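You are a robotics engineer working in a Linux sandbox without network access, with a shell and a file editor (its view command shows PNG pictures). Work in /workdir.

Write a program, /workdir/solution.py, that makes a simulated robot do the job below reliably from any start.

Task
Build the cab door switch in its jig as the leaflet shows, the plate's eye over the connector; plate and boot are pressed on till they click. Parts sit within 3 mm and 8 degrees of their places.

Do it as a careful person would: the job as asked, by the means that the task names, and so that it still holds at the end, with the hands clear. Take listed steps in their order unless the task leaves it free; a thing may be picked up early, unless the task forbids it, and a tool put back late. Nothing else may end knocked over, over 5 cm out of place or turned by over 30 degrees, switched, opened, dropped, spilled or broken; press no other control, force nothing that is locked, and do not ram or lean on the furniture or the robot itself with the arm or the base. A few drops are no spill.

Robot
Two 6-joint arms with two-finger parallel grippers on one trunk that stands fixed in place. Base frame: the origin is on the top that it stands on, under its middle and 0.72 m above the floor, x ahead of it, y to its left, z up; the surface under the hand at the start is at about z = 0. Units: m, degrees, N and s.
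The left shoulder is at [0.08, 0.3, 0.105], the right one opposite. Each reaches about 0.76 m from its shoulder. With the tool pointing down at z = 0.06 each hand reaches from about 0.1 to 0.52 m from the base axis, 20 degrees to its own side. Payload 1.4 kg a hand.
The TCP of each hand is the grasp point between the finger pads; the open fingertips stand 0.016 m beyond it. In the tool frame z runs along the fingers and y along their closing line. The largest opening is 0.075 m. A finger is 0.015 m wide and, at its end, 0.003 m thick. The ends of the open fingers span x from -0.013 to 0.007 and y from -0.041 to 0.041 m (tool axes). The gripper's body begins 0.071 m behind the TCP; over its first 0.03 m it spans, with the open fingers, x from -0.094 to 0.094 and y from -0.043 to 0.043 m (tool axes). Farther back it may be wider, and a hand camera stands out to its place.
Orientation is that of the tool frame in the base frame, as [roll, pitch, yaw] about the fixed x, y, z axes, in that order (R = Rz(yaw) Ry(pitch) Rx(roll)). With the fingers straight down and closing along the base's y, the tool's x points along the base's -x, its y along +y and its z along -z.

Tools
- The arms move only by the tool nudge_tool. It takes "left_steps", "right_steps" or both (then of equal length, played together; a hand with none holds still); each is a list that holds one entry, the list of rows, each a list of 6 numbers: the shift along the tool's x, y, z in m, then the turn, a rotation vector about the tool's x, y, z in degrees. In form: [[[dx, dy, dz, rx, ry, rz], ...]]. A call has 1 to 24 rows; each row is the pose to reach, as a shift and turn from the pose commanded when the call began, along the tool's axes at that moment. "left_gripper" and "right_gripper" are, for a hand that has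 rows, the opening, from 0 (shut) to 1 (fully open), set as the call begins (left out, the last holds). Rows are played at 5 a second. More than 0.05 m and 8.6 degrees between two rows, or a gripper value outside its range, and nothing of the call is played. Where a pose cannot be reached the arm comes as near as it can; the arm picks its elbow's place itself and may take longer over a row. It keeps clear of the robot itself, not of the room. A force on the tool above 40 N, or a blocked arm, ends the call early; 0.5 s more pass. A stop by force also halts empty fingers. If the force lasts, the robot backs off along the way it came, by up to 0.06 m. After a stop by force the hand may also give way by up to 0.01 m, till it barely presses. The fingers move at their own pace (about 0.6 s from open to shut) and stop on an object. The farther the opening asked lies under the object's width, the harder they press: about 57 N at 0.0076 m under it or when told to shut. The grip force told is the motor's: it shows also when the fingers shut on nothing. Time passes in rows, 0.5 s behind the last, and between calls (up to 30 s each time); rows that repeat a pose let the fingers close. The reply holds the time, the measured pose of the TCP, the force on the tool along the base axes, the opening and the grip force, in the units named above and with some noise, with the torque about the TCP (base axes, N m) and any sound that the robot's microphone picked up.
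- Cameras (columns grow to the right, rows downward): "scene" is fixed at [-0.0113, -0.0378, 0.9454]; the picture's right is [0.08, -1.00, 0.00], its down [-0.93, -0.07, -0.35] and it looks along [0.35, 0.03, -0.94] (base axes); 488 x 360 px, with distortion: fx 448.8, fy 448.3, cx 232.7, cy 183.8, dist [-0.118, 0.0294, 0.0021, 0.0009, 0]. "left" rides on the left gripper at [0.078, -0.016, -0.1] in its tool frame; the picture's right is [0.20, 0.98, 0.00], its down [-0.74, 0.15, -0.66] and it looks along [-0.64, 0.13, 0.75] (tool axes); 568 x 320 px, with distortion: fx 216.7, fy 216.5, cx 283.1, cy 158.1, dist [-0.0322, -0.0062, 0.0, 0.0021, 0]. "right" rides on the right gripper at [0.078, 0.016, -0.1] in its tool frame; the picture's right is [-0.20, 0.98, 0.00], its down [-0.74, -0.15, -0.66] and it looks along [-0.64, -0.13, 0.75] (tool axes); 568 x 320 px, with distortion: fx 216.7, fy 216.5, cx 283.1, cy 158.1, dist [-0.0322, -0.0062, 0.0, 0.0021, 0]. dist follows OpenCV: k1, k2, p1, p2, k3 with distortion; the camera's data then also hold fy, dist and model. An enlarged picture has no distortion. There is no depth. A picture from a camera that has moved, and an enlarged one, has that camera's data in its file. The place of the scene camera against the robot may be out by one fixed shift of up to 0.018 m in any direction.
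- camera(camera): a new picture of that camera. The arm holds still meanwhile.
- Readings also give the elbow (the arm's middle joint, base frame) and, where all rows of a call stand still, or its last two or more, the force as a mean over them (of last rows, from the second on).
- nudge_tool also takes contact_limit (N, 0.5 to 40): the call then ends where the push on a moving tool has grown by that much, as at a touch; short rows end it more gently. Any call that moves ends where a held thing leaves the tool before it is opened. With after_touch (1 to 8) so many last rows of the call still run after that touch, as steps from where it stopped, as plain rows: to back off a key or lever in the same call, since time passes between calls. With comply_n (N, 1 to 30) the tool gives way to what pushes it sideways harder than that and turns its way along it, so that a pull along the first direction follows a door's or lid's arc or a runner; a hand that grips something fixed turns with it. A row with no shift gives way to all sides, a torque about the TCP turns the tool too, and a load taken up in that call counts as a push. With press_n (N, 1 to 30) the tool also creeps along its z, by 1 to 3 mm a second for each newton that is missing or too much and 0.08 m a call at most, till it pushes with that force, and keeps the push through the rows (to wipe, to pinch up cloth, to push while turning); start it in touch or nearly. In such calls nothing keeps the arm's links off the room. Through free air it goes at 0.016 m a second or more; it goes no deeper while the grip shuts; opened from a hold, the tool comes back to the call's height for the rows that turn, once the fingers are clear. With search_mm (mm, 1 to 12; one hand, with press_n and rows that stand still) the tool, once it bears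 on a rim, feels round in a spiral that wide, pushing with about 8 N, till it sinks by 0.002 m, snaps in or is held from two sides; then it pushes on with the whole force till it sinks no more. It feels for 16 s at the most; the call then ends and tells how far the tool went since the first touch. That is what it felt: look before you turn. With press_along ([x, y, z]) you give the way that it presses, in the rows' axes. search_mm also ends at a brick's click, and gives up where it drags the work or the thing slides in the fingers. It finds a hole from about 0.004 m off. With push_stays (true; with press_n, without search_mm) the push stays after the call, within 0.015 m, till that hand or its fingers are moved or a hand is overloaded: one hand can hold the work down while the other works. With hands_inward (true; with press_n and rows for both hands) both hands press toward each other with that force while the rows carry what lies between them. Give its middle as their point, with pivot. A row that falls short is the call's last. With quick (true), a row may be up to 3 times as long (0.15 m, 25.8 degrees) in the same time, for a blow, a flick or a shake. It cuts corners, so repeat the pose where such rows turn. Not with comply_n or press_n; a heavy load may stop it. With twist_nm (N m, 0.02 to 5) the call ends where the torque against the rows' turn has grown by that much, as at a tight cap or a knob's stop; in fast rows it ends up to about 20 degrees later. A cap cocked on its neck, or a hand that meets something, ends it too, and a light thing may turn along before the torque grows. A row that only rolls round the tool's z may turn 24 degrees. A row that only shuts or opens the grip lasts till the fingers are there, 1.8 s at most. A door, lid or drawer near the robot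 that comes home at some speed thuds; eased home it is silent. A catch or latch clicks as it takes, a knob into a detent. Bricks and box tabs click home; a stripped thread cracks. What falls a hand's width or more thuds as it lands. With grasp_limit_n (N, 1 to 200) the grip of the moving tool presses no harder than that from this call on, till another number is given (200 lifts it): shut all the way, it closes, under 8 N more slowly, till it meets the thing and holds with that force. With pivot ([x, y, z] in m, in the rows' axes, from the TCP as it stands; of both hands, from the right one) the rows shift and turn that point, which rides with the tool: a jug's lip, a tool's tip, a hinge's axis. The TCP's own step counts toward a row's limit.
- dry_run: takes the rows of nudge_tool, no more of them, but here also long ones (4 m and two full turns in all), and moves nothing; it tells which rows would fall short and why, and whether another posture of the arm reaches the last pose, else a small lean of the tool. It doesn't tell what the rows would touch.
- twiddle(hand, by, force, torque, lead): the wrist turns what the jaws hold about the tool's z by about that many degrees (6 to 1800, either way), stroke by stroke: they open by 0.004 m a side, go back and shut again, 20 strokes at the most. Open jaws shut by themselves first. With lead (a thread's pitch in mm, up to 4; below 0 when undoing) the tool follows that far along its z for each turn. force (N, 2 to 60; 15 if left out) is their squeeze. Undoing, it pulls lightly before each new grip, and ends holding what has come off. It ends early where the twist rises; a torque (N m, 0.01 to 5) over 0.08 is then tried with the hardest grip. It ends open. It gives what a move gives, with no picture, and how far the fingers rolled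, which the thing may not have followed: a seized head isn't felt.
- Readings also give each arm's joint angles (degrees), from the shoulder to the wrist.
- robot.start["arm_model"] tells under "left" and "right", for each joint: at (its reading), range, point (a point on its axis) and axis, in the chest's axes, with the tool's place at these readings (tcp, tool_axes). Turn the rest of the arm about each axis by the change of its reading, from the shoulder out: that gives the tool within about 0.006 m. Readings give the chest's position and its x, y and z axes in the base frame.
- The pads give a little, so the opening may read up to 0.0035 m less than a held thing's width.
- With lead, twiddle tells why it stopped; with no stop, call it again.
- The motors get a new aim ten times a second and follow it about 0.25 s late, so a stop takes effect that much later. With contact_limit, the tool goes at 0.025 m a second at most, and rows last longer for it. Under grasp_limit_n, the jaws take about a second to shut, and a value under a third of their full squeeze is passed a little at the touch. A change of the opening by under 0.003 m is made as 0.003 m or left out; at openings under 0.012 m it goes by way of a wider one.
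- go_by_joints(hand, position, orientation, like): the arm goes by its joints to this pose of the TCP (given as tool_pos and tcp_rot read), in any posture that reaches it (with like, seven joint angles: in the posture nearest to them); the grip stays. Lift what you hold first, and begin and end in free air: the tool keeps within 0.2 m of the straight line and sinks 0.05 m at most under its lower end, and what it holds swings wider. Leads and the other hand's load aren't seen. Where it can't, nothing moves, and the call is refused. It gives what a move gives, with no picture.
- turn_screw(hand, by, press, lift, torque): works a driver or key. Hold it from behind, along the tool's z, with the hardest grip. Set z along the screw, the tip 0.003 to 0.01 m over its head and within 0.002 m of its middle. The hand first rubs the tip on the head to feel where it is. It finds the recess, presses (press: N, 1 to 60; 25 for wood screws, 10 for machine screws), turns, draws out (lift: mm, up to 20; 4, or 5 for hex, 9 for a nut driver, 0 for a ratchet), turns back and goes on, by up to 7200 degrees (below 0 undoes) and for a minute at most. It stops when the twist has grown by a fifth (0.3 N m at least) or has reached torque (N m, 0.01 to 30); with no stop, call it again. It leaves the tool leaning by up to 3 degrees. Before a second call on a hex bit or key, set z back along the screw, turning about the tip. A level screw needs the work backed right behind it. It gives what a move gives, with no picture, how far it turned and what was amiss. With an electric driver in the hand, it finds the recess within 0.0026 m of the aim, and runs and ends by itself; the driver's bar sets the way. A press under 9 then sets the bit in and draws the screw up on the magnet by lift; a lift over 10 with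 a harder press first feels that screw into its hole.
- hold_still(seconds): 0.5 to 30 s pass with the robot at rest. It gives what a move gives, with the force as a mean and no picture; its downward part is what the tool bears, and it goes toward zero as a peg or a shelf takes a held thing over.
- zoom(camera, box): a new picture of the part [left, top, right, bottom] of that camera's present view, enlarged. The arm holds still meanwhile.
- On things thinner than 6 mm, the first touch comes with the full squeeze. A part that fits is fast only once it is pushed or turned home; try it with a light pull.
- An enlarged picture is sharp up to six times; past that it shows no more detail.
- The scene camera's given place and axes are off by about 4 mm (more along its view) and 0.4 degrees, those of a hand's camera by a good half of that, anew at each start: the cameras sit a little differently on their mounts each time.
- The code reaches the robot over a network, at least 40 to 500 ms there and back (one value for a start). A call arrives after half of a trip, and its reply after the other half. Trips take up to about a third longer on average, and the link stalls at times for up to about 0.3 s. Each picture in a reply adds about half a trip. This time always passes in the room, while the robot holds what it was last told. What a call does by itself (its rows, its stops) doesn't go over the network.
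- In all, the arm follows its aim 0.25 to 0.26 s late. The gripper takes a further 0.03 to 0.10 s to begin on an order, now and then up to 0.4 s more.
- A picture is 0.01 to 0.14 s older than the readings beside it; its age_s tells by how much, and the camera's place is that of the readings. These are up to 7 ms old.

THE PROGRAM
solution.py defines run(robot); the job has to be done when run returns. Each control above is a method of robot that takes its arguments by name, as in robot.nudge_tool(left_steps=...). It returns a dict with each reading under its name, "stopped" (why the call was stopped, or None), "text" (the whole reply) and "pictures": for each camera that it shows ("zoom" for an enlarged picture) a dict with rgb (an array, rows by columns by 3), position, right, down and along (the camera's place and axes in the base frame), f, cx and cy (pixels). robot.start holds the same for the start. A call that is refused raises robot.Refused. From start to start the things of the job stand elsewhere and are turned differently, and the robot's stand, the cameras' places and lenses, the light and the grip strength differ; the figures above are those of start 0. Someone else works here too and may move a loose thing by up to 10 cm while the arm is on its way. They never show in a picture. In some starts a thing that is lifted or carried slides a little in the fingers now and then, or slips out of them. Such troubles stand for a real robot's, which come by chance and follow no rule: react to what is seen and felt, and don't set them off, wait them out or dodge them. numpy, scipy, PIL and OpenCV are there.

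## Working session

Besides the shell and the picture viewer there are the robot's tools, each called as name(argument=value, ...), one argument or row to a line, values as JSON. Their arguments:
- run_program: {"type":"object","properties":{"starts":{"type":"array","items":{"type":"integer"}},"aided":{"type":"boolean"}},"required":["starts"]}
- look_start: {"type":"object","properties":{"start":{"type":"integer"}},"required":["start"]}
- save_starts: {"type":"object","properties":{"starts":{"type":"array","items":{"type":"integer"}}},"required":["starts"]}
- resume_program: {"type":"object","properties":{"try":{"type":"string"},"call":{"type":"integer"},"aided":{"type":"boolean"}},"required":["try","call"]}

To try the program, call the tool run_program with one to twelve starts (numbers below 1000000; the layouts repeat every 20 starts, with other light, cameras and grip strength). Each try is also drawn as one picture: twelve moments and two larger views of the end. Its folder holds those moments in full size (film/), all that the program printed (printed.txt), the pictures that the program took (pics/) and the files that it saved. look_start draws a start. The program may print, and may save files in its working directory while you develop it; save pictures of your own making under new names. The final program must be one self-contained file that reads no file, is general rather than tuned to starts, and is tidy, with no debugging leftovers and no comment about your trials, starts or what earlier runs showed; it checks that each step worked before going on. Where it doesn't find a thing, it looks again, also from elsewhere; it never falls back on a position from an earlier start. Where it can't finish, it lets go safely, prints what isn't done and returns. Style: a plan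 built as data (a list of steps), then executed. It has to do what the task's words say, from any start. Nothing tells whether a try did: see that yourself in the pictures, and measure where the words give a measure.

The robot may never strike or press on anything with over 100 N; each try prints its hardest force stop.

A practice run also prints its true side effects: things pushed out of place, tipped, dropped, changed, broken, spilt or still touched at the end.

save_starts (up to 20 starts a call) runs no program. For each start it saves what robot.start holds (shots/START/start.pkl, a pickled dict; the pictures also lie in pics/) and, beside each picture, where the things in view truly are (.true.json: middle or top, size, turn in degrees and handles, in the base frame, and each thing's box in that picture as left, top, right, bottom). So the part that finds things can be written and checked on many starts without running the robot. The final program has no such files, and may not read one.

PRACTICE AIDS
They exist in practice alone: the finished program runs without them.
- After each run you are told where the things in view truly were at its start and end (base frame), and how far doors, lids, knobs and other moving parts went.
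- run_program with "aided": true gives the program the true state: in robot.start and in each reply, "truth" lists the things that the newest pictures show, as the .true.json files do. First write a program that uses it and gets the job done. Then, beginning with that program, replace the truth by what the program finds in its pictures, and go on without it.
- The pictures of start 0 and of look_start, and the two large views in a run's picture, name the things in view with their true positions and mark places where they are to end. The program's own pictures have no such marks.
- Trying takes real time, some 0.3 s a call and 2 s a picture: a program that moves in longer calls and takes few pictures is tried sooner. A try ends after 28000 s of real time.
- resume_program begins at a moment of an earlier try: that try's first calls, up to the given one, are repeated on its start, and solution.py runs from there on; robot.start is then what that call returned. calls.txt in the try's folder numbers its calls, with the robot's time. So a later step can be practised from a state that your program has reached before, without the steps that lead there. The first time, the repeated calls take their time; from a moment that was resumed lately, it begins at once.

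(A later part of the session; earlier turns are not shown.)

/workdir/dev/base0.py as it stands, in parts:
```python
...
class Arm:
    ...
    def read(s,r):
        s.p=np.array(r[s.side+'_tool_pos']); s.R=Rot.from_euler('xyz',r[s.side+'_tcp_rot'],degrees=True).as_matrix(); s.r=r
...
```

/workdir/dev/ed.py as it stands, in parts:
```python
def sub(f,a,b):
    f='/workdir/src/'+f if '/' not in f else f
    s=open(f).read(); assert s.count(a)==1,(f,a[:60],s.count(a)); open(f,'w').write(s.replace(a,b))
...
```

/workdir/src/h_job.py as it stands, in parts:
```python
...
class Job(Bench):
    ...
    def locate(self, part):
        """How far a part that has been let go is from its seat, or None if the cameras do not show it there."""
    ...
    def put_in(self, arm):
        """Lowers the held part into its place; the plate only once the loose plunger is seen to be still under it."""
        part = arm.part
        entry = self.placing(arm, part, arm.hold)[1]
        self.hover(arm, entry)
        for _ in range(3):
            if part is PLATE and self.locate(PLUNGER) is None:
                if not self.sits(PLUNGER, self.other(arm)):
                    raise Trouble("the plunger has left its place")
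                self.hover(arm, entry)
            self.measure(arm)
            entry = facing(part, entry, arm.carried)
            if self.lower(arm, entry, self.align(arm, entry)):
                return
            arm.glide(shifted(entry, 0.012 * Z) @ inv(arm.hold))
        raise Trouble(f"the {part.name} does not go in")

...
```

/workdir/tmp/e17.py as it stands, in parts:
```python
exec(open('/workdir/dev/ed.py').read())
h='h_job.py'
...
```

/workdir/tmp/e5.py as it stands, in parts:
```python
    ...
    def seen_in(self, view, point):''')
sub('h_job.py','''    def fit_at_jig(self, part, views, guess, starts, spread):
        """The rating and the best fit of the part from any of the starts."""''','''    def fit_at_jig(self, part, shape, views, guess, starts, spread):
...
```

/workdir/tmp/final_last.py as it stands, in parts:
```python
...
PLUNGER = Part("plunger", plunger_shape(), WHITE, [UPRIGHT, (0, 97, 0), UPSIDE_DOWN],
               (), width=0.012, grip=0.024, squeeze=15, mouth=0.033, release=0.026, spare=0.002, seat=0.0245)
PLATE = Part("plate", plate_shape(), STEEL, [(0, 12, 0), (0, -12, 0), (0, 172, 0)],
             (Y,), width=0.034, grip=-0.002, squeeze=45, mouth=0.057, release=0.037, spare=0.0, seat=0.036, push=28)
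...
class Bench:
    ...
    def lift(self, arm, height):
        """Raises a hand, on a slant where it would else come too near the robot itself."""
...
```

View /workdir/tmp/a.png

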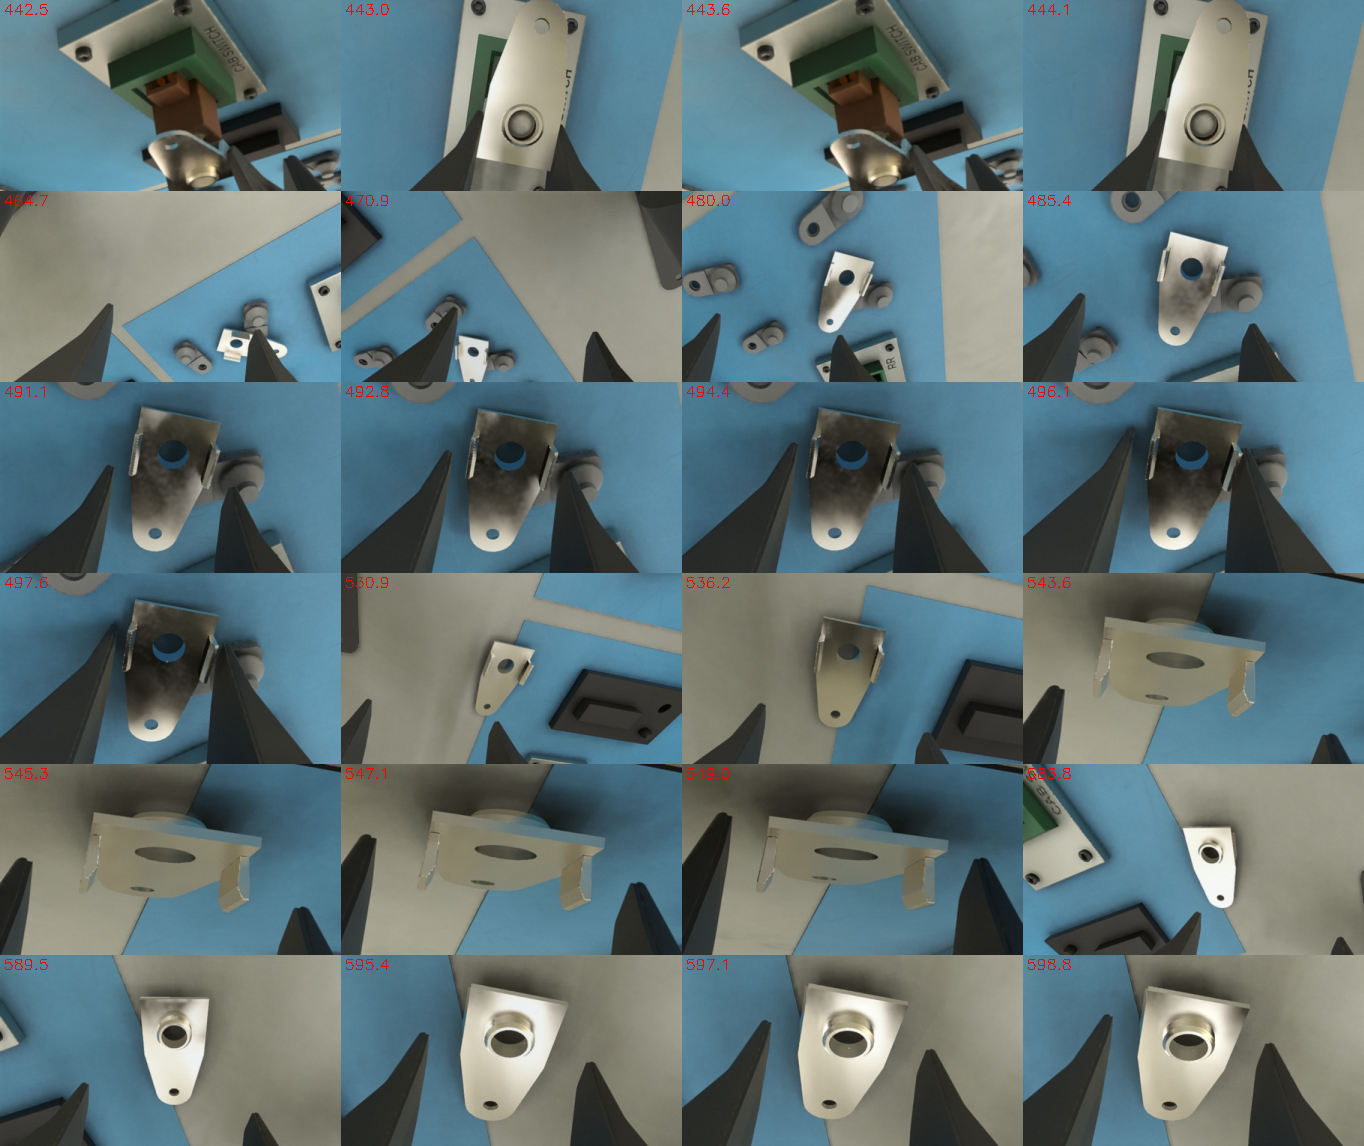

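```bash
cd /workdir; for d in runs/033_* runs/035_* runs/045_*; do awk -v d=$d '/^put the plate on/{p=1} /^press the plate/{p=0} p&&/fit plunger/{s=s" "$3"/"$5$6} p&&/^sits plunger/{s=s" SITS"} END{print d,s}' $d/debug.txt; done | cut -c6-150
```

```text
033_start231  0.95/[0.0,np.float64(0.77)]
033_start232  0.63/[np.float64(0.41),np.float64(0.44)]
033_start233  0.7/[np.float64(0.44),np.float64(0.4)]
033_start234  0.71/[np.float64(0.46),np.float64(0.59)]
033_start235  0.62/[np.float64(0.55),np.float64(0.42)]
033_start236  0.87/[np.float64(0.75),np.float64(0.58)]
033_start237  0.64/[np.float64(0.51),np.float64(0.41)]
033_start238  0.61/[np.float64(0.4),np.float64(0.37)]
033_start239  0.74/[np.float64(0.58),np.float64(0.47)]
033_start240  0.74/[np.float64(0.6),np.float64(0.49)]
033_start241  0.74/[np.float64(0.65),np.float64(0.49)]
033_start242  0.68/[np.float64(0.54),np.float64(0.47)]
035_start251  0.95/[0.0,np.float64(0.76)]
035_start252  0.7/[np.float64(0.5),np.float64(0.43)]
035_start253 
035_start254  0.61/[np.float64(0.48),0.0]
035_start255  0.75/[np.float64(0.62),np.float64(0.43)]
035_start256  0.88/[np.float64(0.74),np.float64(0.53)]
035_start257  0.76/[np.float64(0.63),np.float64(0.45)]
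035_start258  0.67/[np.float64(0.59),np.float64(0.42)]
045_start305  0.66/[np.float64(0.54),np.float64(0.38)]
045_start306  0.66/[np.float64(0.56),0.0]
045_start308  0.95/[0.0,np.float64(0.77)]
045_start309  0.72/[np.float64(0.44),np.float64(0.43)]
045_start439  0.68/[np.float64(0.55),np.float64(0.44)]
045_start467  0.79/[np.float64(0.49),np.float64(0.45)]
045_start469  0.6/[np.float64(0.36),np.float64(0.31)]
045_start486  0.89/[np.float64(0.74),0.0]
045_start500  0.72/[np.float64(0.55),np.float64(0.48)]
045_start515  0.75/[np.float64(0.64),np.float64(0.51)]
```

```bash
cd /workdir; python3 - <<'E'
exec(open('/workdir/dev/ed.py').read())
sub('h_job.py','''            if part is PLATE and self.locate(PLUNGER) is None:
''','''            if part is PLATE and self.locate(PLUNGER) is None:
                self.lift(arm, 0.028)
''')
E
bash dev/mk.sh
```

```text
2256 solution.py
```

run_program(
  starts=[610,611,612,613,614,616,617,618,601,602,603,607],
)

```text
start 610: the program ran to its end; ended at 439 s after 286 calls; force stops 0; side effects: none; picture: runs/046_start610/film.png
truly, at the start (base frame, m): brown switch housing middle [0.167, -0.043, 0.018], turned -173.0 degrees; coil spring middle [0.427, 0.238, 0.013], turned -102.0 degrees; white plunger middle [0.406, 0.0, 0.015], turned -20.0 degrees; steel switch plate middle [0.337, -0.063, 0.006], turned -79.0 degrees; black rubber boot middle [0.398, -0.048, 0.011], turned -64.0 degrees; boot tip middle [0.388, 0.31, 0.018], slid to 0.0 (shut 0.0, open 0.004); grey switch cover middle [0.401, 0.306, 0.008], turned -16.0 degrees; boot tip middle [0.378, 0.38, 0.018], slid to 0.0 (shut 0.0, open 0.004); grey switch cover middle [0.392, 0.381, 0.008], turned 6.0 degrees; grey switch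 cover middle [0.291, 0.308, 0.008], turned 11.0 degrees; small kit board middle [0.338, 0.195, 0.011], turned -90.0 degrees; grey switch cover middle [0.282, 0.373, 0.008], turned -10.0 degrees; boot tip middle [0.268, 0.375, 0.018], slid to 0.0 (shut 0.0, open 0.004); red thumb screw middle [0.418, 0.49, 0.024], turned -90.0 degrees; red thumb screw middle [0.418, 0.53, 0.024], turned -90.0 degrees; screw holder middle [0.418, 0.55, 0.008], turned -90.0 degrees
truly, at the end (base frame, m): brown switch housing middle [0.318, 0.062, 0.03], turned -90.0 degrees; coil spring middle [0.318, 0.069, 0.031], turned -138.0 degrees; white plunger middle [0.319, 0.07, 0.052], turned -62.0 degrees; steel switch plate middle [0.318, 0.052, 0.047], turned -90.0 degrees; black rubber boot middle [0.318, 0.07, 0.061], turned -49.0 degrees; boot tip middle [0.268, 0.375, 0.018], slid to 0.0 (shut 0.0, open 0.004); grey switch cover middle [0.282, 0.373, 0.008], turned -10.0 degrees; grey switch cover middle [0.291, 0.308, 0.008], turned 11.0 degrees; boot tip middle [0.378, 0.38, 0.018], slid to 0.0 (shut 0.0, open 0.004); boot tip middle [0.388, 0.31, 0.018], slid to 0.0 (shut 0.0, open 0.004); grey switch cover middle [0.392, 0.381, 0.008], turned 6.0 degrees; small kit board middle [0.338, 0.195, 0.011], turned -90.0 degrees; grey switch cover middle [0.401, 0.306, 0.008], turned -16.0 degrees; red thumb screw middle [0.418, 0.49, 0.024], turned -90.0 degrees; red thumb screw middle [0.418, 0.53, 0.024], turned -90.0 degrees; screw holder middle [0.418, 0.55, 0.008], turned -90.0 degrees
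truly, parts that move: boot tip slides from 0 (shut) to 4 (open) mm: 0 at the start, 0 to 0 on the way, 0 at the end
EXC 0 troubles 0 The switch is built.
calls 287 pics 93 cpu 76

start 611: the program ran to its end; ended at 554 s after 307 calls; force stops 0; side effects: none; picture: runs/046_start611/film.png
truly, at the start (base frame, m): brown switch housing middle [0.157, -0.163, 0.018], turned -129.0 degrees; coil spring middle [0.345, -0.048, 0.013], turned 171.0 degrees; white plunger middle [0.283, 0.194, 0.015], turned -152.0 degrees; steel switch plate middle [0.228, -0.019, 0.01], turned 111.0 degrees; black rubber boot middle [0.351, -0.12, 0.011], turned -136.0 degrees; boot tip middle [0.338, 0.26, 0.018], slid to 0.0 (shut 0.0, open 0.004); boot tip middle [0.328, 0.33, 0.018], slid to 0.0 (shut 0.0, open 0.004); grey switch cover middle [0.351, 0.256, 0.008], turned -16.0 degrees; grey switch cover middle [0.342, 0.331, 0.008], turned 6.0 degrees; red thumb screw middle [0.368, 0.44, 0.024], turned -90.0 degrees; grey switch cover middle [0.241, 0.258, 0.008], turned 11.0 degrees; grey switch cover middle [0.232, 0.323, 0.008], turned -10.0 degrees; red thumb screw middle [0.368, 0.48, 0.024], turned -90.0 degrees; small kit board middle [0.288, 0.145, 0.011], turned -90.0 degrees; screw holder middle [0.368, 0.5, 0.008], turned -90.0 degrees; red thumb screw middle [0.368, 0.52, 0.024], turned -90.0 degrees
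truly, at the end (base frame, m): brown switch housing middle [0.268, 0.012, 0.03], turned -90.0 degrees; steel switch plate middle [0.268, 0.002, 0.047], turned -90.0 degrees; black rubber boot middle [0.268, 0.02, 0.061], turned -136.0 degrees; grey switch cover middle [0.232, 0.323, 0.008], turned -10.0 degrees; grey switch cover middle [0.241, 0.258, 0.008], turned 11.0 degrees; boot tip middle [0.328, 0.33, 0.018], slid to 0.0 (shut 0.0, open 0.004); grey switch cover middle [0.342, 0.331, 0.008], turned 6.0 degrees; boot tip middle [0.338, 0.26, 0.018], slid to 0.0 (shut 0.0, open 0.004); grey switch cover middle [0.351, 0.256, 0.008], turned -16.0 degrees; red thumb screw middle [0.368, 0.44, 0.024], turned -90.0 degrees; red thumb screw middle [0.368, 0.48, 0.024], turned -90.0 degrees; small kit board middle [0.288, 0.145, 0.011], turned -90.0 degrees; screw holder middle [0.368, 0.5, 0.008], turned -90.0 degrees; red thumb screw middle [0.368, 0.52, 0.024], turned -90.0 degrees; leaflet middle [0.537, 0.5, 0.133], turned -90.0 degrees; blue door switch middle [0.227, 0.691, 0.018], turned -90.0 degrees
truly, parts that move: boot tip slides from 0 (shut) to 4 (open) mm: 0 at the start, 0 to 0 on the way, 0 at the end
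EXC 0 troubles 0 The switch is built.
calls 308 pics 102 cpu 91

start 612: the program ran to its end; ended at 453 s after 275 calls; force stops 0; side effects: none; picture: runs/046_start612/film.png
truly, at the start (base frame, m): brown switch housing middle [0.197, -0.151, 0.018], turned 81.0 degrees; coil spring middle [0.3, -0.094, 0.013], turned -131.0 degrees; white plunger middle [0.309, 0.071, 0.015], turned 145.0 degrees; steel switch plate middle [0.282, -0.009, 0.009], turned 17.0 degrees; black rubber boot middle [0.208, -0.081, 0.011], turned 165.0 degrees; grey switch cover middle [0.301, 0.256, 0.008], turned -16.0 degrees; grey switch cover middle [0.292, 0.331, 0.008], turned 6.0 degrees; red thumb screw middle [0.318, 0.44, 0.024], turned -90.0 degrees; red thumb screw middle [0.318, 0.48, 0.024], turned -90.0 degrees; leaflet middle [0.487, 0.5, 0.133], turned -90.0 degrees; screw holder middle [0.318, 0.5, 0.008], turned -90.0 degrees; grey switch cover middle [0.182, 0.323, 0.008], turned -10.0 degrees; small kit board middle [0.238, 0.145, 0.011], turned -90.0 degrees; red thumb screw middle [0.318, 0.52, 0.024], turned -90.0 degrees; leaflet middle [0.484, -0.011, 0.133], turned -92.0 degrees; blue door switch middle [0.309, 0.691, 0.018], turned -90.0 degrees
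truly, at the end (base frame, m): brown switch housing middle [0.218, 0.012, 0.03], turned -90.0 degrees; steel switch plate middle [0.218, 0.002, 0.047], turned -89.0 degrees; black rubber boot middle [0.218, 0.02, 0.061], turned -152.0 degrees; grey switch cover middle [0.182, 0.323, 0.008], turned -10.0 degrees; grey switch cover middle [0.292, 0.331, 0.008], turned 6.0 degrees; grey switch cover middle [0.191, 0.258, 0.008], turned 11.0 degrees; grey switch cover middle [0.301, 0.256, 0.008], turned -16.0 degrees; red thumb screw middle [0.318, 0.44, 0.024], turned -90.0 degrees; red thumb screw middle [0.318, 0.48, 0.024], turned -90.0 degrees; small kit board middle [0.238, 0.145, 0.011], turned -90.0 degrees; screw holder middle [0.318, 0.5, 0.008], turned -90.0 degrees; red thumb screw middle [0.318, 0.52, 0.024], turned -90.0 degrees; leaflet middle [0.487, 0.5, 0.133], turned -90.0 degrees; switch carrier middle [0.243, 0.7, 0.008], turned -90.0 degrees; blue door switch middle [0.309, 0.691, 0.018], turned -90.0 degrees; leaflet middle [0.484, -0.011, 0.133], turned -92.0 degrees
truly, parts that move: boot tip slides from 0 (shut) to 4 (open) mm: 0 at the start, 0 to 0 on the way, 0 at the end
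EXC 0 troubles 0 The switch is built.
calls 276 pics 89 cpu 83

start 613: the program ran to its end; ended at 626 s after 349 calls; force stops 0; side effects: none; picture: runs/046_start613/film.png
truly, at the start (base frame, m): brown switch housing middle [0.187, -0.074, 0.018], turned 124.0 degrees; coil spring middle [0.278, -0.008, 0.013], turned 36.0 degrees; white plunger middle [0.228, -0.13, 0.015], turned 38.0 degrees; steel switch plate middle [0.273, 0.237, 0.006], turned 113.0 degrees; black rubber boot middle [0.289, 0.057, 0.011], turned -8.0 degrees; boot tip middle [0.256, 0.288, 0.018], slid to 0.0 (shut 0.0, open 0.004); grey switch cover middle [0.268, 0.283, 0.008], turned -22.0 degrees; boot tip middle [0.278, 0.38, 0.018], slid to 0.0 (shut 0.0, open 0.004); grey switch cover middle [0.292, 0.381, 0.008], turned 6.0 degrees; grey switch cover middle [0.191, 0.308, 0.008], turned 11.0 degrees; grey switch cover middle [0.182, 0.373, 0.008], turned -10.0 degrees; boot tip middle [0.168, 0.375, 0.018], slid to 0.0 (shut 0.0, open 0.004); small kit board middle [0.195, 0.179, 0.011], turned -96.0 degrees; red thumb screw middle [0.318, 0.49, 0.024], turned -90.0 degrees; red thumb screw middle [0.318, 0.53, 0.024], turned -90.0 degrees; screw holder middle [0.318, 0.55, 0.008], turned -90.0 degrees
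truly, at the end (base frame, m): brown switch housing middle [0.218, 0.062, 0.03], turned -89.0 degrees; coil spring middle [0.218, 0.069, 0.031], turned 37.0 degrees; steel switch plate middle [0.218, 0.052, 0.047], turned -89.0 degrees; black rubber boot middle [0.218, 0.07, 0.061], turned 4.0 degrees; boot tip middle [0.256, 0.288, 0.018], slid to 0.0 (shut 0.0, open 0.004); boot tip middle [0.168, 0.375, 0.018], slid to 0.0 (shut 0.0, open 0.004); grey switch cover middle [0.191, 0.308, 0.008], turned 11.0 degrees; boot tip middle [0.278, 0.38, 0.018], slid to 0.0 (shut 0.0, open 0.004); grey switch cover middle [0.182, 0.373, 0.008], turned -10.0 degrees; grey switch cover middle [0.268, 0.283, 0.008], turned -22.0 degrees; grey switch cover middle [0.292, 0.381, 0.008], turned 6.0 degrees; small kit board middle [0.195, 0.179, 0.011], turned -96.0 degrees; red thumb screw middle [0.318, 0.49, 0.024], turned -90.0 degrees; red thumb screw middle [0.318, 0.53, 0.024], turned -90.0 degrees; screw holder middle [0.318, 0.55, 0.008], turned -90.0 degrees; red thumb screw middle [0.318, 0.57, 0.024], turned -90.0 degrees
truly, parts that move: boot tip slides from 0 (shut) to 4 (open) mm: 0 at the start, 0 to 0 on the way, 0 at the end
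EXC 0 troubles 1 The switch is built.
calls 350 pics 114 cpu 96

start 614: the program ran to its end; ended at 551 s after 325 calls; force stops 0; side effects: none; picture: runs/046_start614/film.png
truly, at the start (base frame, m): brown switch housing middle [0.159, -0.106, 0.018], turned 60.0 degrees; coil spring middle [0.252, 0.0, 0.023], turned -90.0 degrees; white plunger middle [0.1, 0.099, 0.015], turned 118.0 degrees; steel switch plate middle [0.106, 0.011, 0.006], turned -147.0 degrees; black rubber boot middle [0.233, -0.105, 0.011], turned -44.0 degrees; boot tip middle [0.288, 0.26, 0.018], slid to 0.0 (shut 0.0, open 0.004); grey switch cover middle [0.301, 0.256, 0.008], turned -16.0 degrees; boot tip middle [0.278, 0.33, 0.018], slid to 0.0 (shut 0.0, open 0.004); grey switch cover middle [0.292, 0.331, 0.008], turned 6.0 degrees; small kit board middle [0.238, 0.145, 0.011], turned -90.0 degrees; leaflet middle [0.406, -0.102, 0.133], turned -90.0 degrees; grey switch cover middle [0.191, 0.258, 0.008], turned 11.0 degrees; red thumb screw middle [0.318, 0.44, 0.024], turned -90.0 degrees; grey switch cover middle [0.182, 0.323, 0.008], turned -10.0 degrees; boot tip middle [0.168, 0.325, 0.018], slid to 0.0 (shut 0.0, open 0.004); red thumb screw middle [0.318, 0.48, 0.024], turned -90.0 degrees
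truly, at the end (base frame, m): brown switch housing middle [0.218, 0.012, 0.03], turned -90.0 degrees; steel switch plate middle [0.218, 0.002, 0.047], turned -90.0 degrees; black rubber boot middle [0.218, 0.02, 0.061], turned -44.0 degrees; boot tip middle [0.168, 0.325, 0.018], slid to 0.0 (shut 0.0, open 0.004); boot tip middle [0.278, 0.33, 0.018], slid to 0.0 (shut 0.0, open 0.004); grey switch cover middle [0.182, 0.323, 0.008], turned -10.0 degrees; grey switch cover middle [0.292, 0.331, 0.008], turned 6.0 degrees; boot tip middle [0.178, 0.255, 0.018], slid to 0.0 (shut 0.0, open 0.004); grey switch cover middle [0.191, 0.258, 0.008], turned 11.0 degrees; boot tip middle [0.288, 0.26, 0.018], slid to 0.0 (shut 0.0, open 0.004); grey switch cover middle [0.301, 0.256, 0.008], turned -16.0 degrees; red thumb screw middle [0.318, 0.44, 0.024], turned -90.0 degrees; red thumb screw middle [0.318, 0.48, 0.024], turned -90.0 degrees; small kit board middle [0.238, 0.145, 0.011], turned -90.0 degrees; screw holder middle [0.318, 0.5, 0.008], turned -90.0 degrees; red thumb screw middle [0.318, 0.52, 0.024], turned -90.0 degrees
truly, parts that move: boot tip slides from 0 (shut) to 4 (open) mm: 0 at the start, 0 to 0 on the way, 0 at the end
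  return _methods._mean(a, axis=axis, dtype=dtype,
  ret = ret.dtype.type(ret / rcount)
EXC 0 troubles 1 The switch is built.
calls 326 pics 102 cpu 92

start 616: the program ran to its end; ended at 413 s after 280 calls; force stops 0; side effects: none; picture: runs/046_start616/film.png
truly, at the start (base frame, m): brown switch housing middle [0.187, -0.143, 0.018], turned -101.0 degrees; white plunger middle [0.226, 0.004, 0.015], turned -22.0 degrees; steel switch plate middle [0.368, 0.181, 0.006], turned -131.0 degrees; black rubber boot middle [0.384, -0.01, 0.011], turned -52.0 degrees; boot tip middle [0.378, 0.28, 0.018], slid to 0.0 (shut 0.0, open 0.004); grey switch cover middle [0.392, 0.281, 0.008], turned 6.0 degrees; boot tip middle [0.403, 0.231, 0.018], slid to 0.0 (shut 0.0, open 0.004); red thumb screw middle [0.418, 0.39, 0.024], turned -90.0 degrees; grey switch cover middle [0.416, 0.226, 0.008], turned -22.0 degrees; red thumb screw middle [0.418, 0.43, 0.024], turned -90.0 degrees; grey switch cover middle [0.282, 0.273, 0.008], turned -10.0 degrees; grey switch cover middle [0.291, 0.208, 0.008], turned 11.0 degrees; screw holder middle [0.418, 0.45, 0.008], turned -90.0 degrees; red thumb screw middle [0.418, 0.47, 0.024], turned -90.0 degrees; small kit board middle [0.342, 0.122, 0.011], turned -96.0 degrees; leaflet middle [0.587, 0.45, 0.133], turned -90.0 degrees
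truly, at the end (base frame, m): brown switch housing middle [0.318, -0.038, 0.03], turned -90.0 degrees; steel switch plate middle [0.318, -0.048, 0.047], turned -90.0 degrees; black rubber boot middle [0.318, -0.03, 0.061], turned -51.0 degrees; grey switch cover middle [0.282, 0.273, 0.008], turned -10.0 degrees; grey switch cover middle [0.291, 0.208, 0.008], turned 11.0 degrees; boot tip middle [0.378, 0.28, 0.018], slid to 0.0 (shut 0.0, open 0.004); grey switch cover middle [0.392, 0.281, 0.008], turned 6.0 degrees; red thumb screw middle [0.418, 0.39, 0.024], turned -90.0 degrees; red thumb screw middle [0.418, 0.43, 0.024], turned -90.0 degrees; boot tip middle [0.403, 0.231, 0.018], slid to 0.0 (shut 0.0, open 0.004); grey switch cover middle [0.416, 0.226, 0.008], turned -22.0 degrees; red thumb screw middle [0.418, 0.47, 0.024], turned -90.0 degrees; screw holder middle [0.418, 0.45, 0.008], turned -90.0 degrees; small kit board middle [0.342, 0.122, 0.011], turned -96.0 degrees; blue door switch middle [0.277, 0.641, 0.018], turned -90.0 degrees; switch plunger middle [0.321, 0.655, 0.038], slid to 0.0 (shut 0.0, open 0.008)
truly, parts that move: boot tip slides from 0 (shut) to 4 (open) mm: 0 at the start, 0 to 0 on the way, 0 at the end; switch plunger slides from 0 (shut) to 8 (open) mm: 0 at the start, 0 to 0 on the way, 0 at the end
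EXC 0 troubles 0 The switch is built.
calls 281 pics 92 cpu 118

start 617: the program ran to its end; ended at 493 s after 301 calls; force stops 0; side effects: none; picture: runs/046_start617/film.png
truly, at the start (base frame, m): brown switch housing middle [0.443, -0.083, 0.018], turned 110.0 degrees; coil spring middle [0.446, 0.207, 0.013], turned 52.0 degrees; white plunger middle [0.329, -0.077, 0.015], turned 20.0 degrees; steel switch plate middle [0.226, 0.161, 0.006], turned 63.0 degrees; black rubber boot middle [0.242, 0.035, 0.011], turned -25.0 degrees; boot tip middle [0.388, 0.31, 0.018], slid to 0.0 (shut 0.0, open 0.004); grey switch cover middle [0.401, 0.306, 0.008], turned -16.0 degrees; boot tip middle [0.378, 0.38, 0.018], slid to 0.0 (shut 0.0, open 0.004); grey switch cover middle [0.392, 0.381, 0.008], turned 6.0 degrees; grey switch cover middle [0.291, 0.308, 0.008], turned 11.0 degrees; small kit board middle [0.338, 0.195, 0.011], turned -90.0 degrees; grey switch cover middle [0.282, 0.373, 0.008], turned -10.0 degrees; boot tip middle [0.268, 0.375, 0.018], slid to 0.0 (shut 0.0, open 0.004); red thumb screw middle [0.418, 0.49, 0.024], turned -90.0 degrees; red thumb screw middle [0.418, 0.53, 0.024], turned -90.0 degrees; screw holder middle [0.418, 0.55, 0.008], turned -90.0 degrees
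truly, at the end (base frame, m): brown switch housing middle [0.318, 0.062, 0.03], turned -90.0 degrees; coil spring middle [0.318, 0.07, 0.031], turned 81.0 degrees; steel switch plate middle [0.317, 0.052, 0.047], turned -91.0 degrees; black rubber boot middle [0.318, 0.07, 0.061], turned 0.0 degrees; boot tip middle [0.268, 0.375, 0.018], slid to 0.0 (shut 0.0, open 0.004); grey switch cover middle [0.282, 0.373, 0.008], turned -10.0 degrees; grey switch cover middle [0.291, 0.308, 0.008], turned 11.0 degrees; boot tip middle [0.378, 0.38, 0.018], slid to 0.0 (shut 0.0, open 0.004); boot tip middle [0.388, 0.31, 0.018], slid to 0.0 (shut 0.0, open 0.004); grey switch cover middle [0.392, 0.381, 0.008], turned 6.0 degrees; small kit board middle [0.338, 0.195, 0.011], turned -90.0 degrees; grey switch cover middle [0.401, 0.306, 0.008], turned -16.0 degrees; red thumb screw middle [0.418, 0.49, 0.024], turned -90.0 degrees; red thumb screw middle [0.418, 0.53, 0.024], turned -90.0 degrees; screw holder middle [0.418, 0.55, 0.008], turned -90.0 degrees; red thumb screw middle [0.418, 0.57, 0.024], turned -90.0 degrees
truly, parts that move: boot tip slides from 0 (shut) to 4 (open) mm: 0 at the start, 0 to 0 on the way, 0 at the end
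EXC 0 troubles 0 The switch is built.
calls 302 pics 98 cpu 84

start 618: the program ran to its end; ended at 463 s after 312 calls; force stops 0; side effects: none; picture: runs/046_start618/film.png
truly, at the start (base frame, m): brown switch housing middle [0.14, -0.025, 0.018], turned -141.0 degrees; coil spring middle [0.254, 0.259, 0.013], turned 91.0 degrees; white plunger middle [0.308, -0.038, 0.015], turned -96.0 degrees; steel switch plate middle [0.196, 0.061, 0.006], turned -158.0 degrees; black rubber boot middle [0.267, -0.117, 0.011], turned -5.0 degrees; boot tip middle [0.338, 0.31, 0.018], slid to 0.0 (shut 0.0, open 0.004); grey switch cover middle [0.351, 0.306, 0.008], turned -16.0 degrees; boot tip middle [0.328, 0.38, 0.018], slid to 0.0 (shut 0.0, open 0.004); grey switch cover middle [0.342, 0.381, 0.008], turned 6.0 degrees; small kit board middle [0.288, 0.195, 0.011], turned -90.0 degrees; grey switch cover middle [0.241, 0.308, 0.008], turned 11.0 degrees; boot tip middle [0.228, 0.305, 0.018], slid to 0.0 (shut 0.0, open 0.004); grey switch cover middle [0.232, 0.373, 0.008], turned -10.0 degrees; red thumb screw middle [0.368, 0.49, 0.024], turned -90.0 degrees; red thumb screw middle [0.368, 0.53, 0.024], turned -90.0 degrees; screw holder middle [0.368, 0.55, 0.008], turned -90.0 degrees
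truly, at the end (base frame, m): brown switch housing middle [0.268, 0.062, 0.03], turned -90.0 degrees; steel switch plate middle [0.268, 0.052, 0.047], turned -90.0 degrees; black rubber boot middle [0.268, 0.07, 0.061], turned 24.0 degrees; boot tip middle [0.228, 0.305, 0.018], slid to 0.0 (shut 0.0, open 0.004); grey switch cover middle [0.241, 0.308, 0.008], turned 11.0 degrees; grey switch cover middle [0.232, 0.373, 0.008], turned -10.0 degrees; boot tip middle [0.328, 0.38, 0.018], slid to 0.0 (shut 0.0, open 0.004); boot tip middle [0.338, 0.31, 0.018], slid to 0.0 (shut 0.0, open 0.004); grey switch cover middle [0.342, 0.381, 0.008], turned 6.0 degrees; grey switch cover middle [0.351, 0.306, 0.008], turned -16.0 degrees; small kit board middle [0.288, 0.195, 0.011], turned -90.0 degrees; red thumb screw middle [0.368, 0.49, 0.024], turned -90.0 degrees; red thumb screw middle [0.368, 0.53, 0.024], turned -90.0 degrees; screw holder middle [0.368, 0.55, 0.008], turned -90.0 degrees; red thumb screw middle [0.368, 0.57, 0.024], turned -90.0 degrees; leaflet middle [0.537, 0.55, 0.133], turned -90.0 degrees
truly, parts that move: boot tip slides from 0 (shut) to 4 (open) mm: 0 at the start, 0 to 0 on the way, 0 at the end
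EXC 0 troubles 2 The switch is built.
calls 313 pics 99 cpu 94

start 601: the program ran to its end; ended at 502 s after 308 calls; force stops 0; side effects: none; picture: runs/046_start601/film.png
truly, at the start (base frame, m): brown switch housing middle [0.428, 0.032, 0.018], turned 155.0 degrees; coil spring middle [0.444, 0.199, 0.013], turned 51.0 degrees; white plunger middle [0.351, -0.123, 0.015], turned 57.0 degrees; steel switch plate middle [0.304, 0.185, 0.009], turned 45.0 degrees; black rubber boot middle [0.364, -0.178, 0.011], turned 117.0 degrees; boot tip middle [0.388, 0.31, 0.018], slid to 0.0 (shut 0.0, open 0.004); grey switch cover middle [0.401, 0.306, 0.008], turned -16.0 degrees; boot tip middle [0.378, 0.38, 0.018], slid to 0.0 (shut 0.0, open 0.004); grey switch cover middle [0.392, 0.381, 0.008], turned 6.0 degrees; small kit board middle [0.335, 0.228, 0.011], turned -75.0 degrees; grey switch cover middle [0.291, 0.308, 0.008], turned 11.0 degrees; grey switch cover middle [0.282, 0.373, 0.008], turned -10.0 degrees; red thumb screw middle [0.418, 0.49, 0.024], turned -90.0 degrees; red thumb screw middle [0.418, 0.53, 0.024], turned -90.0 degrees; screw holder middle [0.418, 0.55, 0.008], turned -90.0 degrees; red thumb screw middle [0.418, 0.57, 0.024], turned -90.0 degrees
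truly, at the end (base frame, m): brown switch housing middle [0.318, 0.062, 0.03], turned -90.0 degrees; coil spring middle [0.318, 0.069, 0.031], turned 16.0 degrees; steel switch plate middle [0.318, 0.052, 0.047], turned -90.0 degrees; black rubber boot middle [0.318, 0.07, 0.061], turned 161.0 degrees; grey switch cover middle [0.282, 0.373, 0.008], turned -10.0 degrees; grey switch cover middle [0.291, 0.308, 0.008], turned 11.0 degrees; small kit board middle [0.335, 0.228, 0.011], turned -75.0 degrees; boot tip middle [0.378, 0.38, 0.018], slid to 0.0 (shut 0.0, open 0.004); boot tip middle [0.388, 0.31, 0.018], slid to 0.0 (shut 0.0, open 0.004); grey switch cover middle [0.392, 0.381, 0.008], turned 6.0 degrees; grey switch cover middle [0.401, 0.306, 0.008], turned -16.0 degrees; red thumb screw middle [0.418, 0.49, 0.024], turned -90.0 degrees; red thumb screw middle [0.418, 0.53, 0.024], turned -90.0 degrees; screw holder middle [0.418, 0.55, 0.008], turned -90.0 degrees; red thumb screw middle [0.418, 0.57, 0.024], turned -90.0 degrees; leaflet middle [0.587, 0.55, 0.133], turned -90.0 degrees
truly, parts that move: boot tip slides from 0 (shut) to 4 (open) mm: 0 at the start, 0 to 0 on the way, 0 at the end
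EXC 0 troubles 0 The switch is built.
calls 309 pics 94 cpu 87

start 602: the program ran to its end; ended at 876 s after 525 calls; force stops 0; side effects: none; picture: runs/046_start602/film.png
truly, at the start (base frame, m): coil spring middle [0.292, -0.096, 0.013], turned 55.0 degrees; white plunger middle [0.242, -0.111, 0.015], turned 25.0 degrees; steel switch plate middle [0.338, 0.216, 0.006], turned -37.0 degrees; black rubber boot middle [0.178, -0.207, 0.011], turned 109.0 degrees; boot tip middle [0.377, 0.268, 0.018], slid to 0.0 (shut 0.0, open 0.004); grey switch cover middle [0.39, 0.266, 0.008], turned -7.0 degrees; boot tip middle [0.328, 0.33, 0.018], slid to 0.0 (shut 0.0, open 0.004); grey switch cover middle [0.342, 0.331, 0.008], turned 6.0 degrees; grey switch cover middle [0.282, 0.251, 0.008], turned 20.0 degrees; red thumb screw middle [0.368, 0.44, 0.024], turned -90.0 degrees; grey switch cover middle [0.232, 0.323, 0.008], turned -10.0 degrees; red thumb screw middle [0.368, 0.48, 0.024], turned -90.0 degrees; small kit board middle [0.288, 0.145, 0.011], turned -90.0 degrees; screw holder middle [0.368, 0.5, 0.008], turned -90.0 degrees; red thumb screw middle [0.368, 0.52, 0.024], turned -90.0 degrees; leaflet middle [0.537, 0.5, 0.133], turned -90.0 degrees
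truly, at the end (base frame, m): brown switch housing middle [0.268, 0.012, 0.03], turned -90.0 degrees; steel switch plate middle [0.267, 0.002, 0.047], turned -91.0 degrees; black rubber boot middle [0.268, 0.02, 0.061], turned 162.0 degrees; grey switch cover middle [0.232, 0.323, 0.008], turned -10.0 degrees; boot tip middle [0.328, 0.33, 0.018], slid to 0.0 (shut 0.0, open 0.004); grey switch cover middle [0.282, 0.251, 0.008], turned 20.0 degrees; grey switch cover middle [0.342, 0.331, 0.008], turned 6.0 degrees; boot tip middle [0.377, 0.268, 0.018], slid to 0.0 (shut 0.0, open 0.004); red thumb screw middle [0.368, 0.44, 0.024], turned -90.0 degrees; grey switch cover middle [0.39, 0.266, 0.008], turned -7.0 degrees; red thumb screw middle [0.368, 0.48, 0.024], turned -90.0 degrees; small kit board middle [0.288, 0.145, 0.011], turned -90.0 degrees; screw holder middle [0.368, 0.5, 0.008], turned -90.0 degrees; red thumb screw middle [0.368, 0.52, 0.024], turned -90.0 degrees; leaflet middle [0.537, 0.5, 0.133], turned -90.0 degrees; leaflet middle [0.498, -0.072, 0.133], turned -96.0 degrees
truly, parts that move: boot tip slides from 0 (shut) to 4 (open) mm: 0 at the start, 0 to 0 on the way, 0 at the end
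EXC 0 troubles 4 The switch is built.
calls 526 pics 169 cpu 211

start 603: the program ran to its end; ended at 529 s after 310 calls; force stops 0; side effects: none; picture: runs/046_start603/film.png
truly, at the start (base frame, m): brown switch housing middle [0.104, -0.161, 0.018], turned 130.0 degrees; white plunger middle [0.194, 0.053, 0.015], turned 66.0 degrees; steel switch plate middle [0.256, -0.105, 0.009], turned 131.0 degrees; black rubber boot middle [0.214, -0.003, 0.011], turned -14.0 degrees; red thumb screw middle [0.418, 0.34, 0.024], turned -90.0 degrees; red thumb screw middle [0.418, 0.38, 0.024], turned -90.0 degrees; boot tip middle [0.378, 0.23, 0.018], slid to 0.0 (shut 0.0, open 0.004); grey switch cover middle [0.392, 0.231, 0.008], turned 6.0 degrees; red thumb screw middle [0.418, 0.42, 0.024], turned -90.0 degrees; screw holder middle [0.418, 0.4, 0.008], turned -90.0 degrees; boot tip middle [0.388, 0.16, 0.018], slid to 0.0 (shut 0.0, open 0.004); grey switch cover middle [0.401, 0.156, 0.008], turned -16.0 degrees; grey switch cover middle [0.282, 0.223, 0.008], turned -10.0 degrees; leaflet middle [0.587, 0.4, 0.133], turned -90.0 degrees; leaflet middle [0.571, -0.126, 0.133], turned -91.0 degrees; small kit board middle [0.338, 0.045, 0.011], turned -90.0 degrees
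truly, at the end (base frame, m): brown switch housing middle [0.318, -0.088, 0.03], turned -90.0 degrees; steel switch plate middle [0.318, -0.098, 0.047], turned -90.0 degrees; black rubber boot middle [0.318, -0.08, 0.061], turned -44.0 degrees; grey switch cover middle [0.282, 0.223, 0.008], turned -10.0 degrees; red thumb screw middle [0.418, 0.34, 0.024], turned -90.0 degrees; boot tip middle [0.378, 0.23, 0.018], slid to 0.0 (shut 0.0, open 0.004); red thumb screw middle [0.418, 0.38, 0.024], turned -90.0 degrees; grey switch cover middle [0.291, 0.158, 0.008], turned 11.0 degrees; grey switch cover middle [0.392, 0.231, 0.008], turned 6.0 degrees; red thumb screw middle [0.418, 0.42, 0.024], turned -90.0 degrees; screw holder middle [0.418, 0.4, 0.008], turned -90.0 degrees; boot tip middle [0.388, 0.16, 0.018], slid to 0.0 (shut 0.0, open 0.004); grey switch cover middle [0.401, 0.156, 0.008], turned -16.0 degrees; blue door switch middle [0.277, 0.591, 0.018], turned -90.0 degrees; switch plunger middle [0.321, 0.605, 0.038], slid to 0.0 (shut 0.0, open 0.008); blue door switch middle [0.321, 0.591, 0.018], turned -90.0 degrees
truly, parts that move: boot tip slides from 0 (shut) to 4 (open) mm: 0 at the start, 0 to 0 on the way, 0 at the end; switch plunger slides from 0 (shut) to 8 (open) mm: 0 at the start, 0 to 0 on the way, 0 at the end
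EXC 0 troubles 0 The switch is built.
calls 311 pics 102 cpu 92

start 607: the program ran to its end; ended at 505 s after 308 calls; force stops 0; side effects: none; picture: runs/046_start607/film.png
truly, at the start (base frame, m): brown switch housing middle [0.351, -0.065, 0.018], turned 75.0 degrees; coil spring middle [0.295, 0.11, 0.013], turned -103.0 degrees; white plunger middle [0.17, -0.136, 0.015], turned 75.0 degrees; steel switch plate middle [0.122, 0.203, 0.015], turned -90.0 degrees; black rubber boot middle [0.084, -0.048, 0.011], turned -33.0 degrees; grey switch cover middle [0.301, 0.306, 0.008], turned -16.0 degrees; boot tip middle [0.288, 0.31, 0.018], slid to 0.0 (shut 0.0, open 0.004); boot tip middle [0.278, 0.38, 0.018], slid to 0.0 (shut 0.0, open 0.004); grey switch cover middle [0.292, 0.381, 0.008], turned 6.0 degrees; grey switch cover middle [0.191, 0.308, 0.008], turned 11.0 degrees; small kit board middle [0.168, 0.176, 0.011], turned -81.0 degrees; leaflet middle [0.501, -0.053, 0.133], turned -89.0 degrees; grey switch cover middle [0.182, 0.373, 0.008], turned -10.0 degrees; red thumb screw middle [0.318, 0.49, 0.024], turned -90.0 degrees; red thumb screw middle [0.318, 0.53, 0.024], turned -90.0 degrees; leaflet middle [0.487, 0.55, 0.133], turned -90.0 degrees
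truly, at the end (base frame, m): brown switch housing middle [0.218, 0.062, 0.03], turned -90.0 degrees; steel switch plate middle [0.218, 0.052, 0.047], turned -90.0 degrees; black rubber boot middle [0.218, 0.07, 0.061], turned -63.0 degrees; boot tip middle [0.288, 0.31, 0.018], slid to 0.0 (shut 0.0, open 0.004); boot tip middle [0.278, 0.38, 0.018], slid to 0.0 (shut 0.0, open 0.004); grey switch cover middle [0.182, 0.373, 0.008], turned -10.0 degrees; grey switch cover middle [0.292, 0.381, 0.008], turned 6.0 degrees; grey switch cover middle [0.301, 0.306, 0.008], turned -16.0 degrees; red thumb screw middle [0.318, 0.49, 0.024], turned -90.0 degrees; red thumb screw middle [0.318, 0.53, 0.024], turned -90.0 degrees; screw holder middle [0.318, 0.55, 0.008], turned -90.0 degrees; red thumb screw middle [0.318, 0.57, 0.024], turned -90.0 degrees; leaflet middle [0.487, 0.55, 0.133], turned -90.0 degrees; leaflet middle [0.501, -0.053, 0.133], turned -89.0 degrees
truly, parts that move: boot tip slides from 0 (shut) to 4 (open) mm: 0 at the start, 0 to 0 on the way, 0 at the end
EXC 0 troubles 0 The switch is built.
calls 309 pics 94 cpu 138
```

```bash
cd /workdir; grep -n "leaflet" runs/046_start614/debug.txt; for s in 613 614 618 602; do echo "== $s"; grep -v "candidates .* \[\]\|  miss\|  watch\|lowered\|    jig\|    press\|leaflet" runs/046_start$s/debug.txt | cut -c1-170 | grep -B4 -A2 "^  the \|^  no " | head -42; done
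```

```text
3:  leaflet 0.31 -0.1 0.4 1336 0.0
4:  leaflet 0.393 0.335 0.09 240 0.0
5:  leaflet 0.311 -0.085 0.43 2239 0.0
6:  leaflet 0.393 0.335 0.09 240 0.0
== 613
  candidates boot [(0.79, [292.0, 55.0, -2.0], 1), (0.2, [158.0, 216.0, 9.0], 1)]
put the housing into the pocket 77.6 98.0
  examine housing [(0.56, [193.0, -81.0, -0.0], 1, 124), (0.46, [193.0, -82.0, -1.0], 1, -56)]
  examine housing [(0.3, [193.0, -81.0, -0.0], 1, 124), (0.25, [193.0, -82.0, -1.0], 1, -56)]
  the housing is not where it was seen
  candidates housing [(0.5, [108.0, -60.0, 0.0], 2), (0.0, [109.0, -60.0, 0.0], 0)]
  candidates housing [(0.57, [109.0, -59.0, 36.0], 176), (0.5, [108.0, -60.0, 0.0], 2)]
== 614
    track 0.85 0.85 [-0.4  0.   0.  -0.   0.  -0. ]
  at grasp [-1.4  1.3 -0.8 -0.2 -0.2  0.1] [-0.2  0.4  0.8]
  opening 33.2 41.2
   !! left stopped in row 6 (left hand): the held thing left the tool; the commanded pose is now the measured one 
  the plate has slipped out of the fingers
  candidates plate [(0.76, [122.0, 22.0, 13.0], 12)]
  examine plate [(0.73, [121.0, 22.0, 12.0], 12, -148), (0.41, [120.0, 18.0, 10.0], 170, -149)]
== 618
    track 1 0.77 [ 0.3 -0.1 -0.5  0.2 -0.1 -0. ]
    track 0.0 0.41 [0. 0. 0. 0. 0. 0.]
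grasp spring left 0.02 [256. 257.  26.] tilt 0 head -15
    track 0.0 0.36 [0. 0. 0. 0. 0. 0.]
  the spring is no longer under the hand
  examine spring []
  the spring is not where it was seen
  candidates spring [(0.9, [167.0, 235.0, -0.0], 1), (0.68, [165.0, 221.0, 7.0], 89)]
  examine spring [(0.87, [169.0, 237.0, -2.0], 2, 0), (0.6, [164.0, 225.0, 6.0], 90, -113)]
== 602
    track 0.89 0.89 [-0.2  0.  -0.1 -0.   0.1  0.1]
  at grasp [-0.9  0.2 -2.2 -0.  -0.1 -0. ] [0.1 0.4 0. ]
  opening 33.0 42.8
   !! left stopped in row 8 (left hand): the held thing left the tool; the commanded pose is now the measured one 
  the plate has slipped out of the fingers
  candidates plate [(0.58, [301.0, 159.0, 34.0], 168)]
  candidates plate [(0.57, [301.0, 157.0, 20.0], 11)]
--
    track 0.3 0.85 [-0.3 -0.5  0.   0.2  0.  -0.1]
  at grasp [-0.3 -0.6 -0.5 -0.1 -0.1 -0.3] [0.4 0.2 1.6]
  opening 16.8 38.8
   !! left stopped in row 6 (left hand): the held thing left the tool; the commanded pose is now the measured one 
  the plate has slipped out of the fingers
  candidates plate [(0.77, [296.0, 161.0, 25.0], 18)]
  examine plate [(0.62, [294.0, 160.0, 26.0], 25, -80)]
--
  fit plunger 0.37 174 [np.float64(0.32), np.float64(0.28)] [-0.5 -1.3  5.8  1.4 -0.7  0. ]
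  fit plunger 0.42 109 [np.float64(0.33), np.float64(0.33)] [-0.4  0.2 -0.9 -0.2 -4.   0. ]
  fit plunger 0.35 109 [np.float64(0.34), 0.0] [-0.9  0.   5.4  2.6  0.9  0. ]
sits plunger None False
  the plunger has left its place
set down plate 3.23 [200. 216.  11.] 30 12 from 12 pitch 3
  fit plunger 0.4 244 [np.float64(0.37), np.float64(0.4)] [-0.3 -0.1  5.5  0.9 -1.6  0. ]
--
press the plate till it clicks 746.6 767.5
put the boot on 746.6 767.5
  examine boot [(0.77, [179.0, -208.0, -1.0], 2, 4), (0.48, [180.0, -210.0, 15.0], 177, 0)]
  examine boot [(0.42, [150.0, -195.0, -0.0], 2, 0), (0.41, [179.0, -208.0, -1.0], 2, 4)]
  the boot is not where it was seen
  candidates boot [(0.71, [116.0, -186.0, -1.0], 1)]
  examine boot [(0.76, [118.0, -183.0, 0.0], 3, 4), (0.43, [105.0, -177.0, 17.0], 102, 157)]
```

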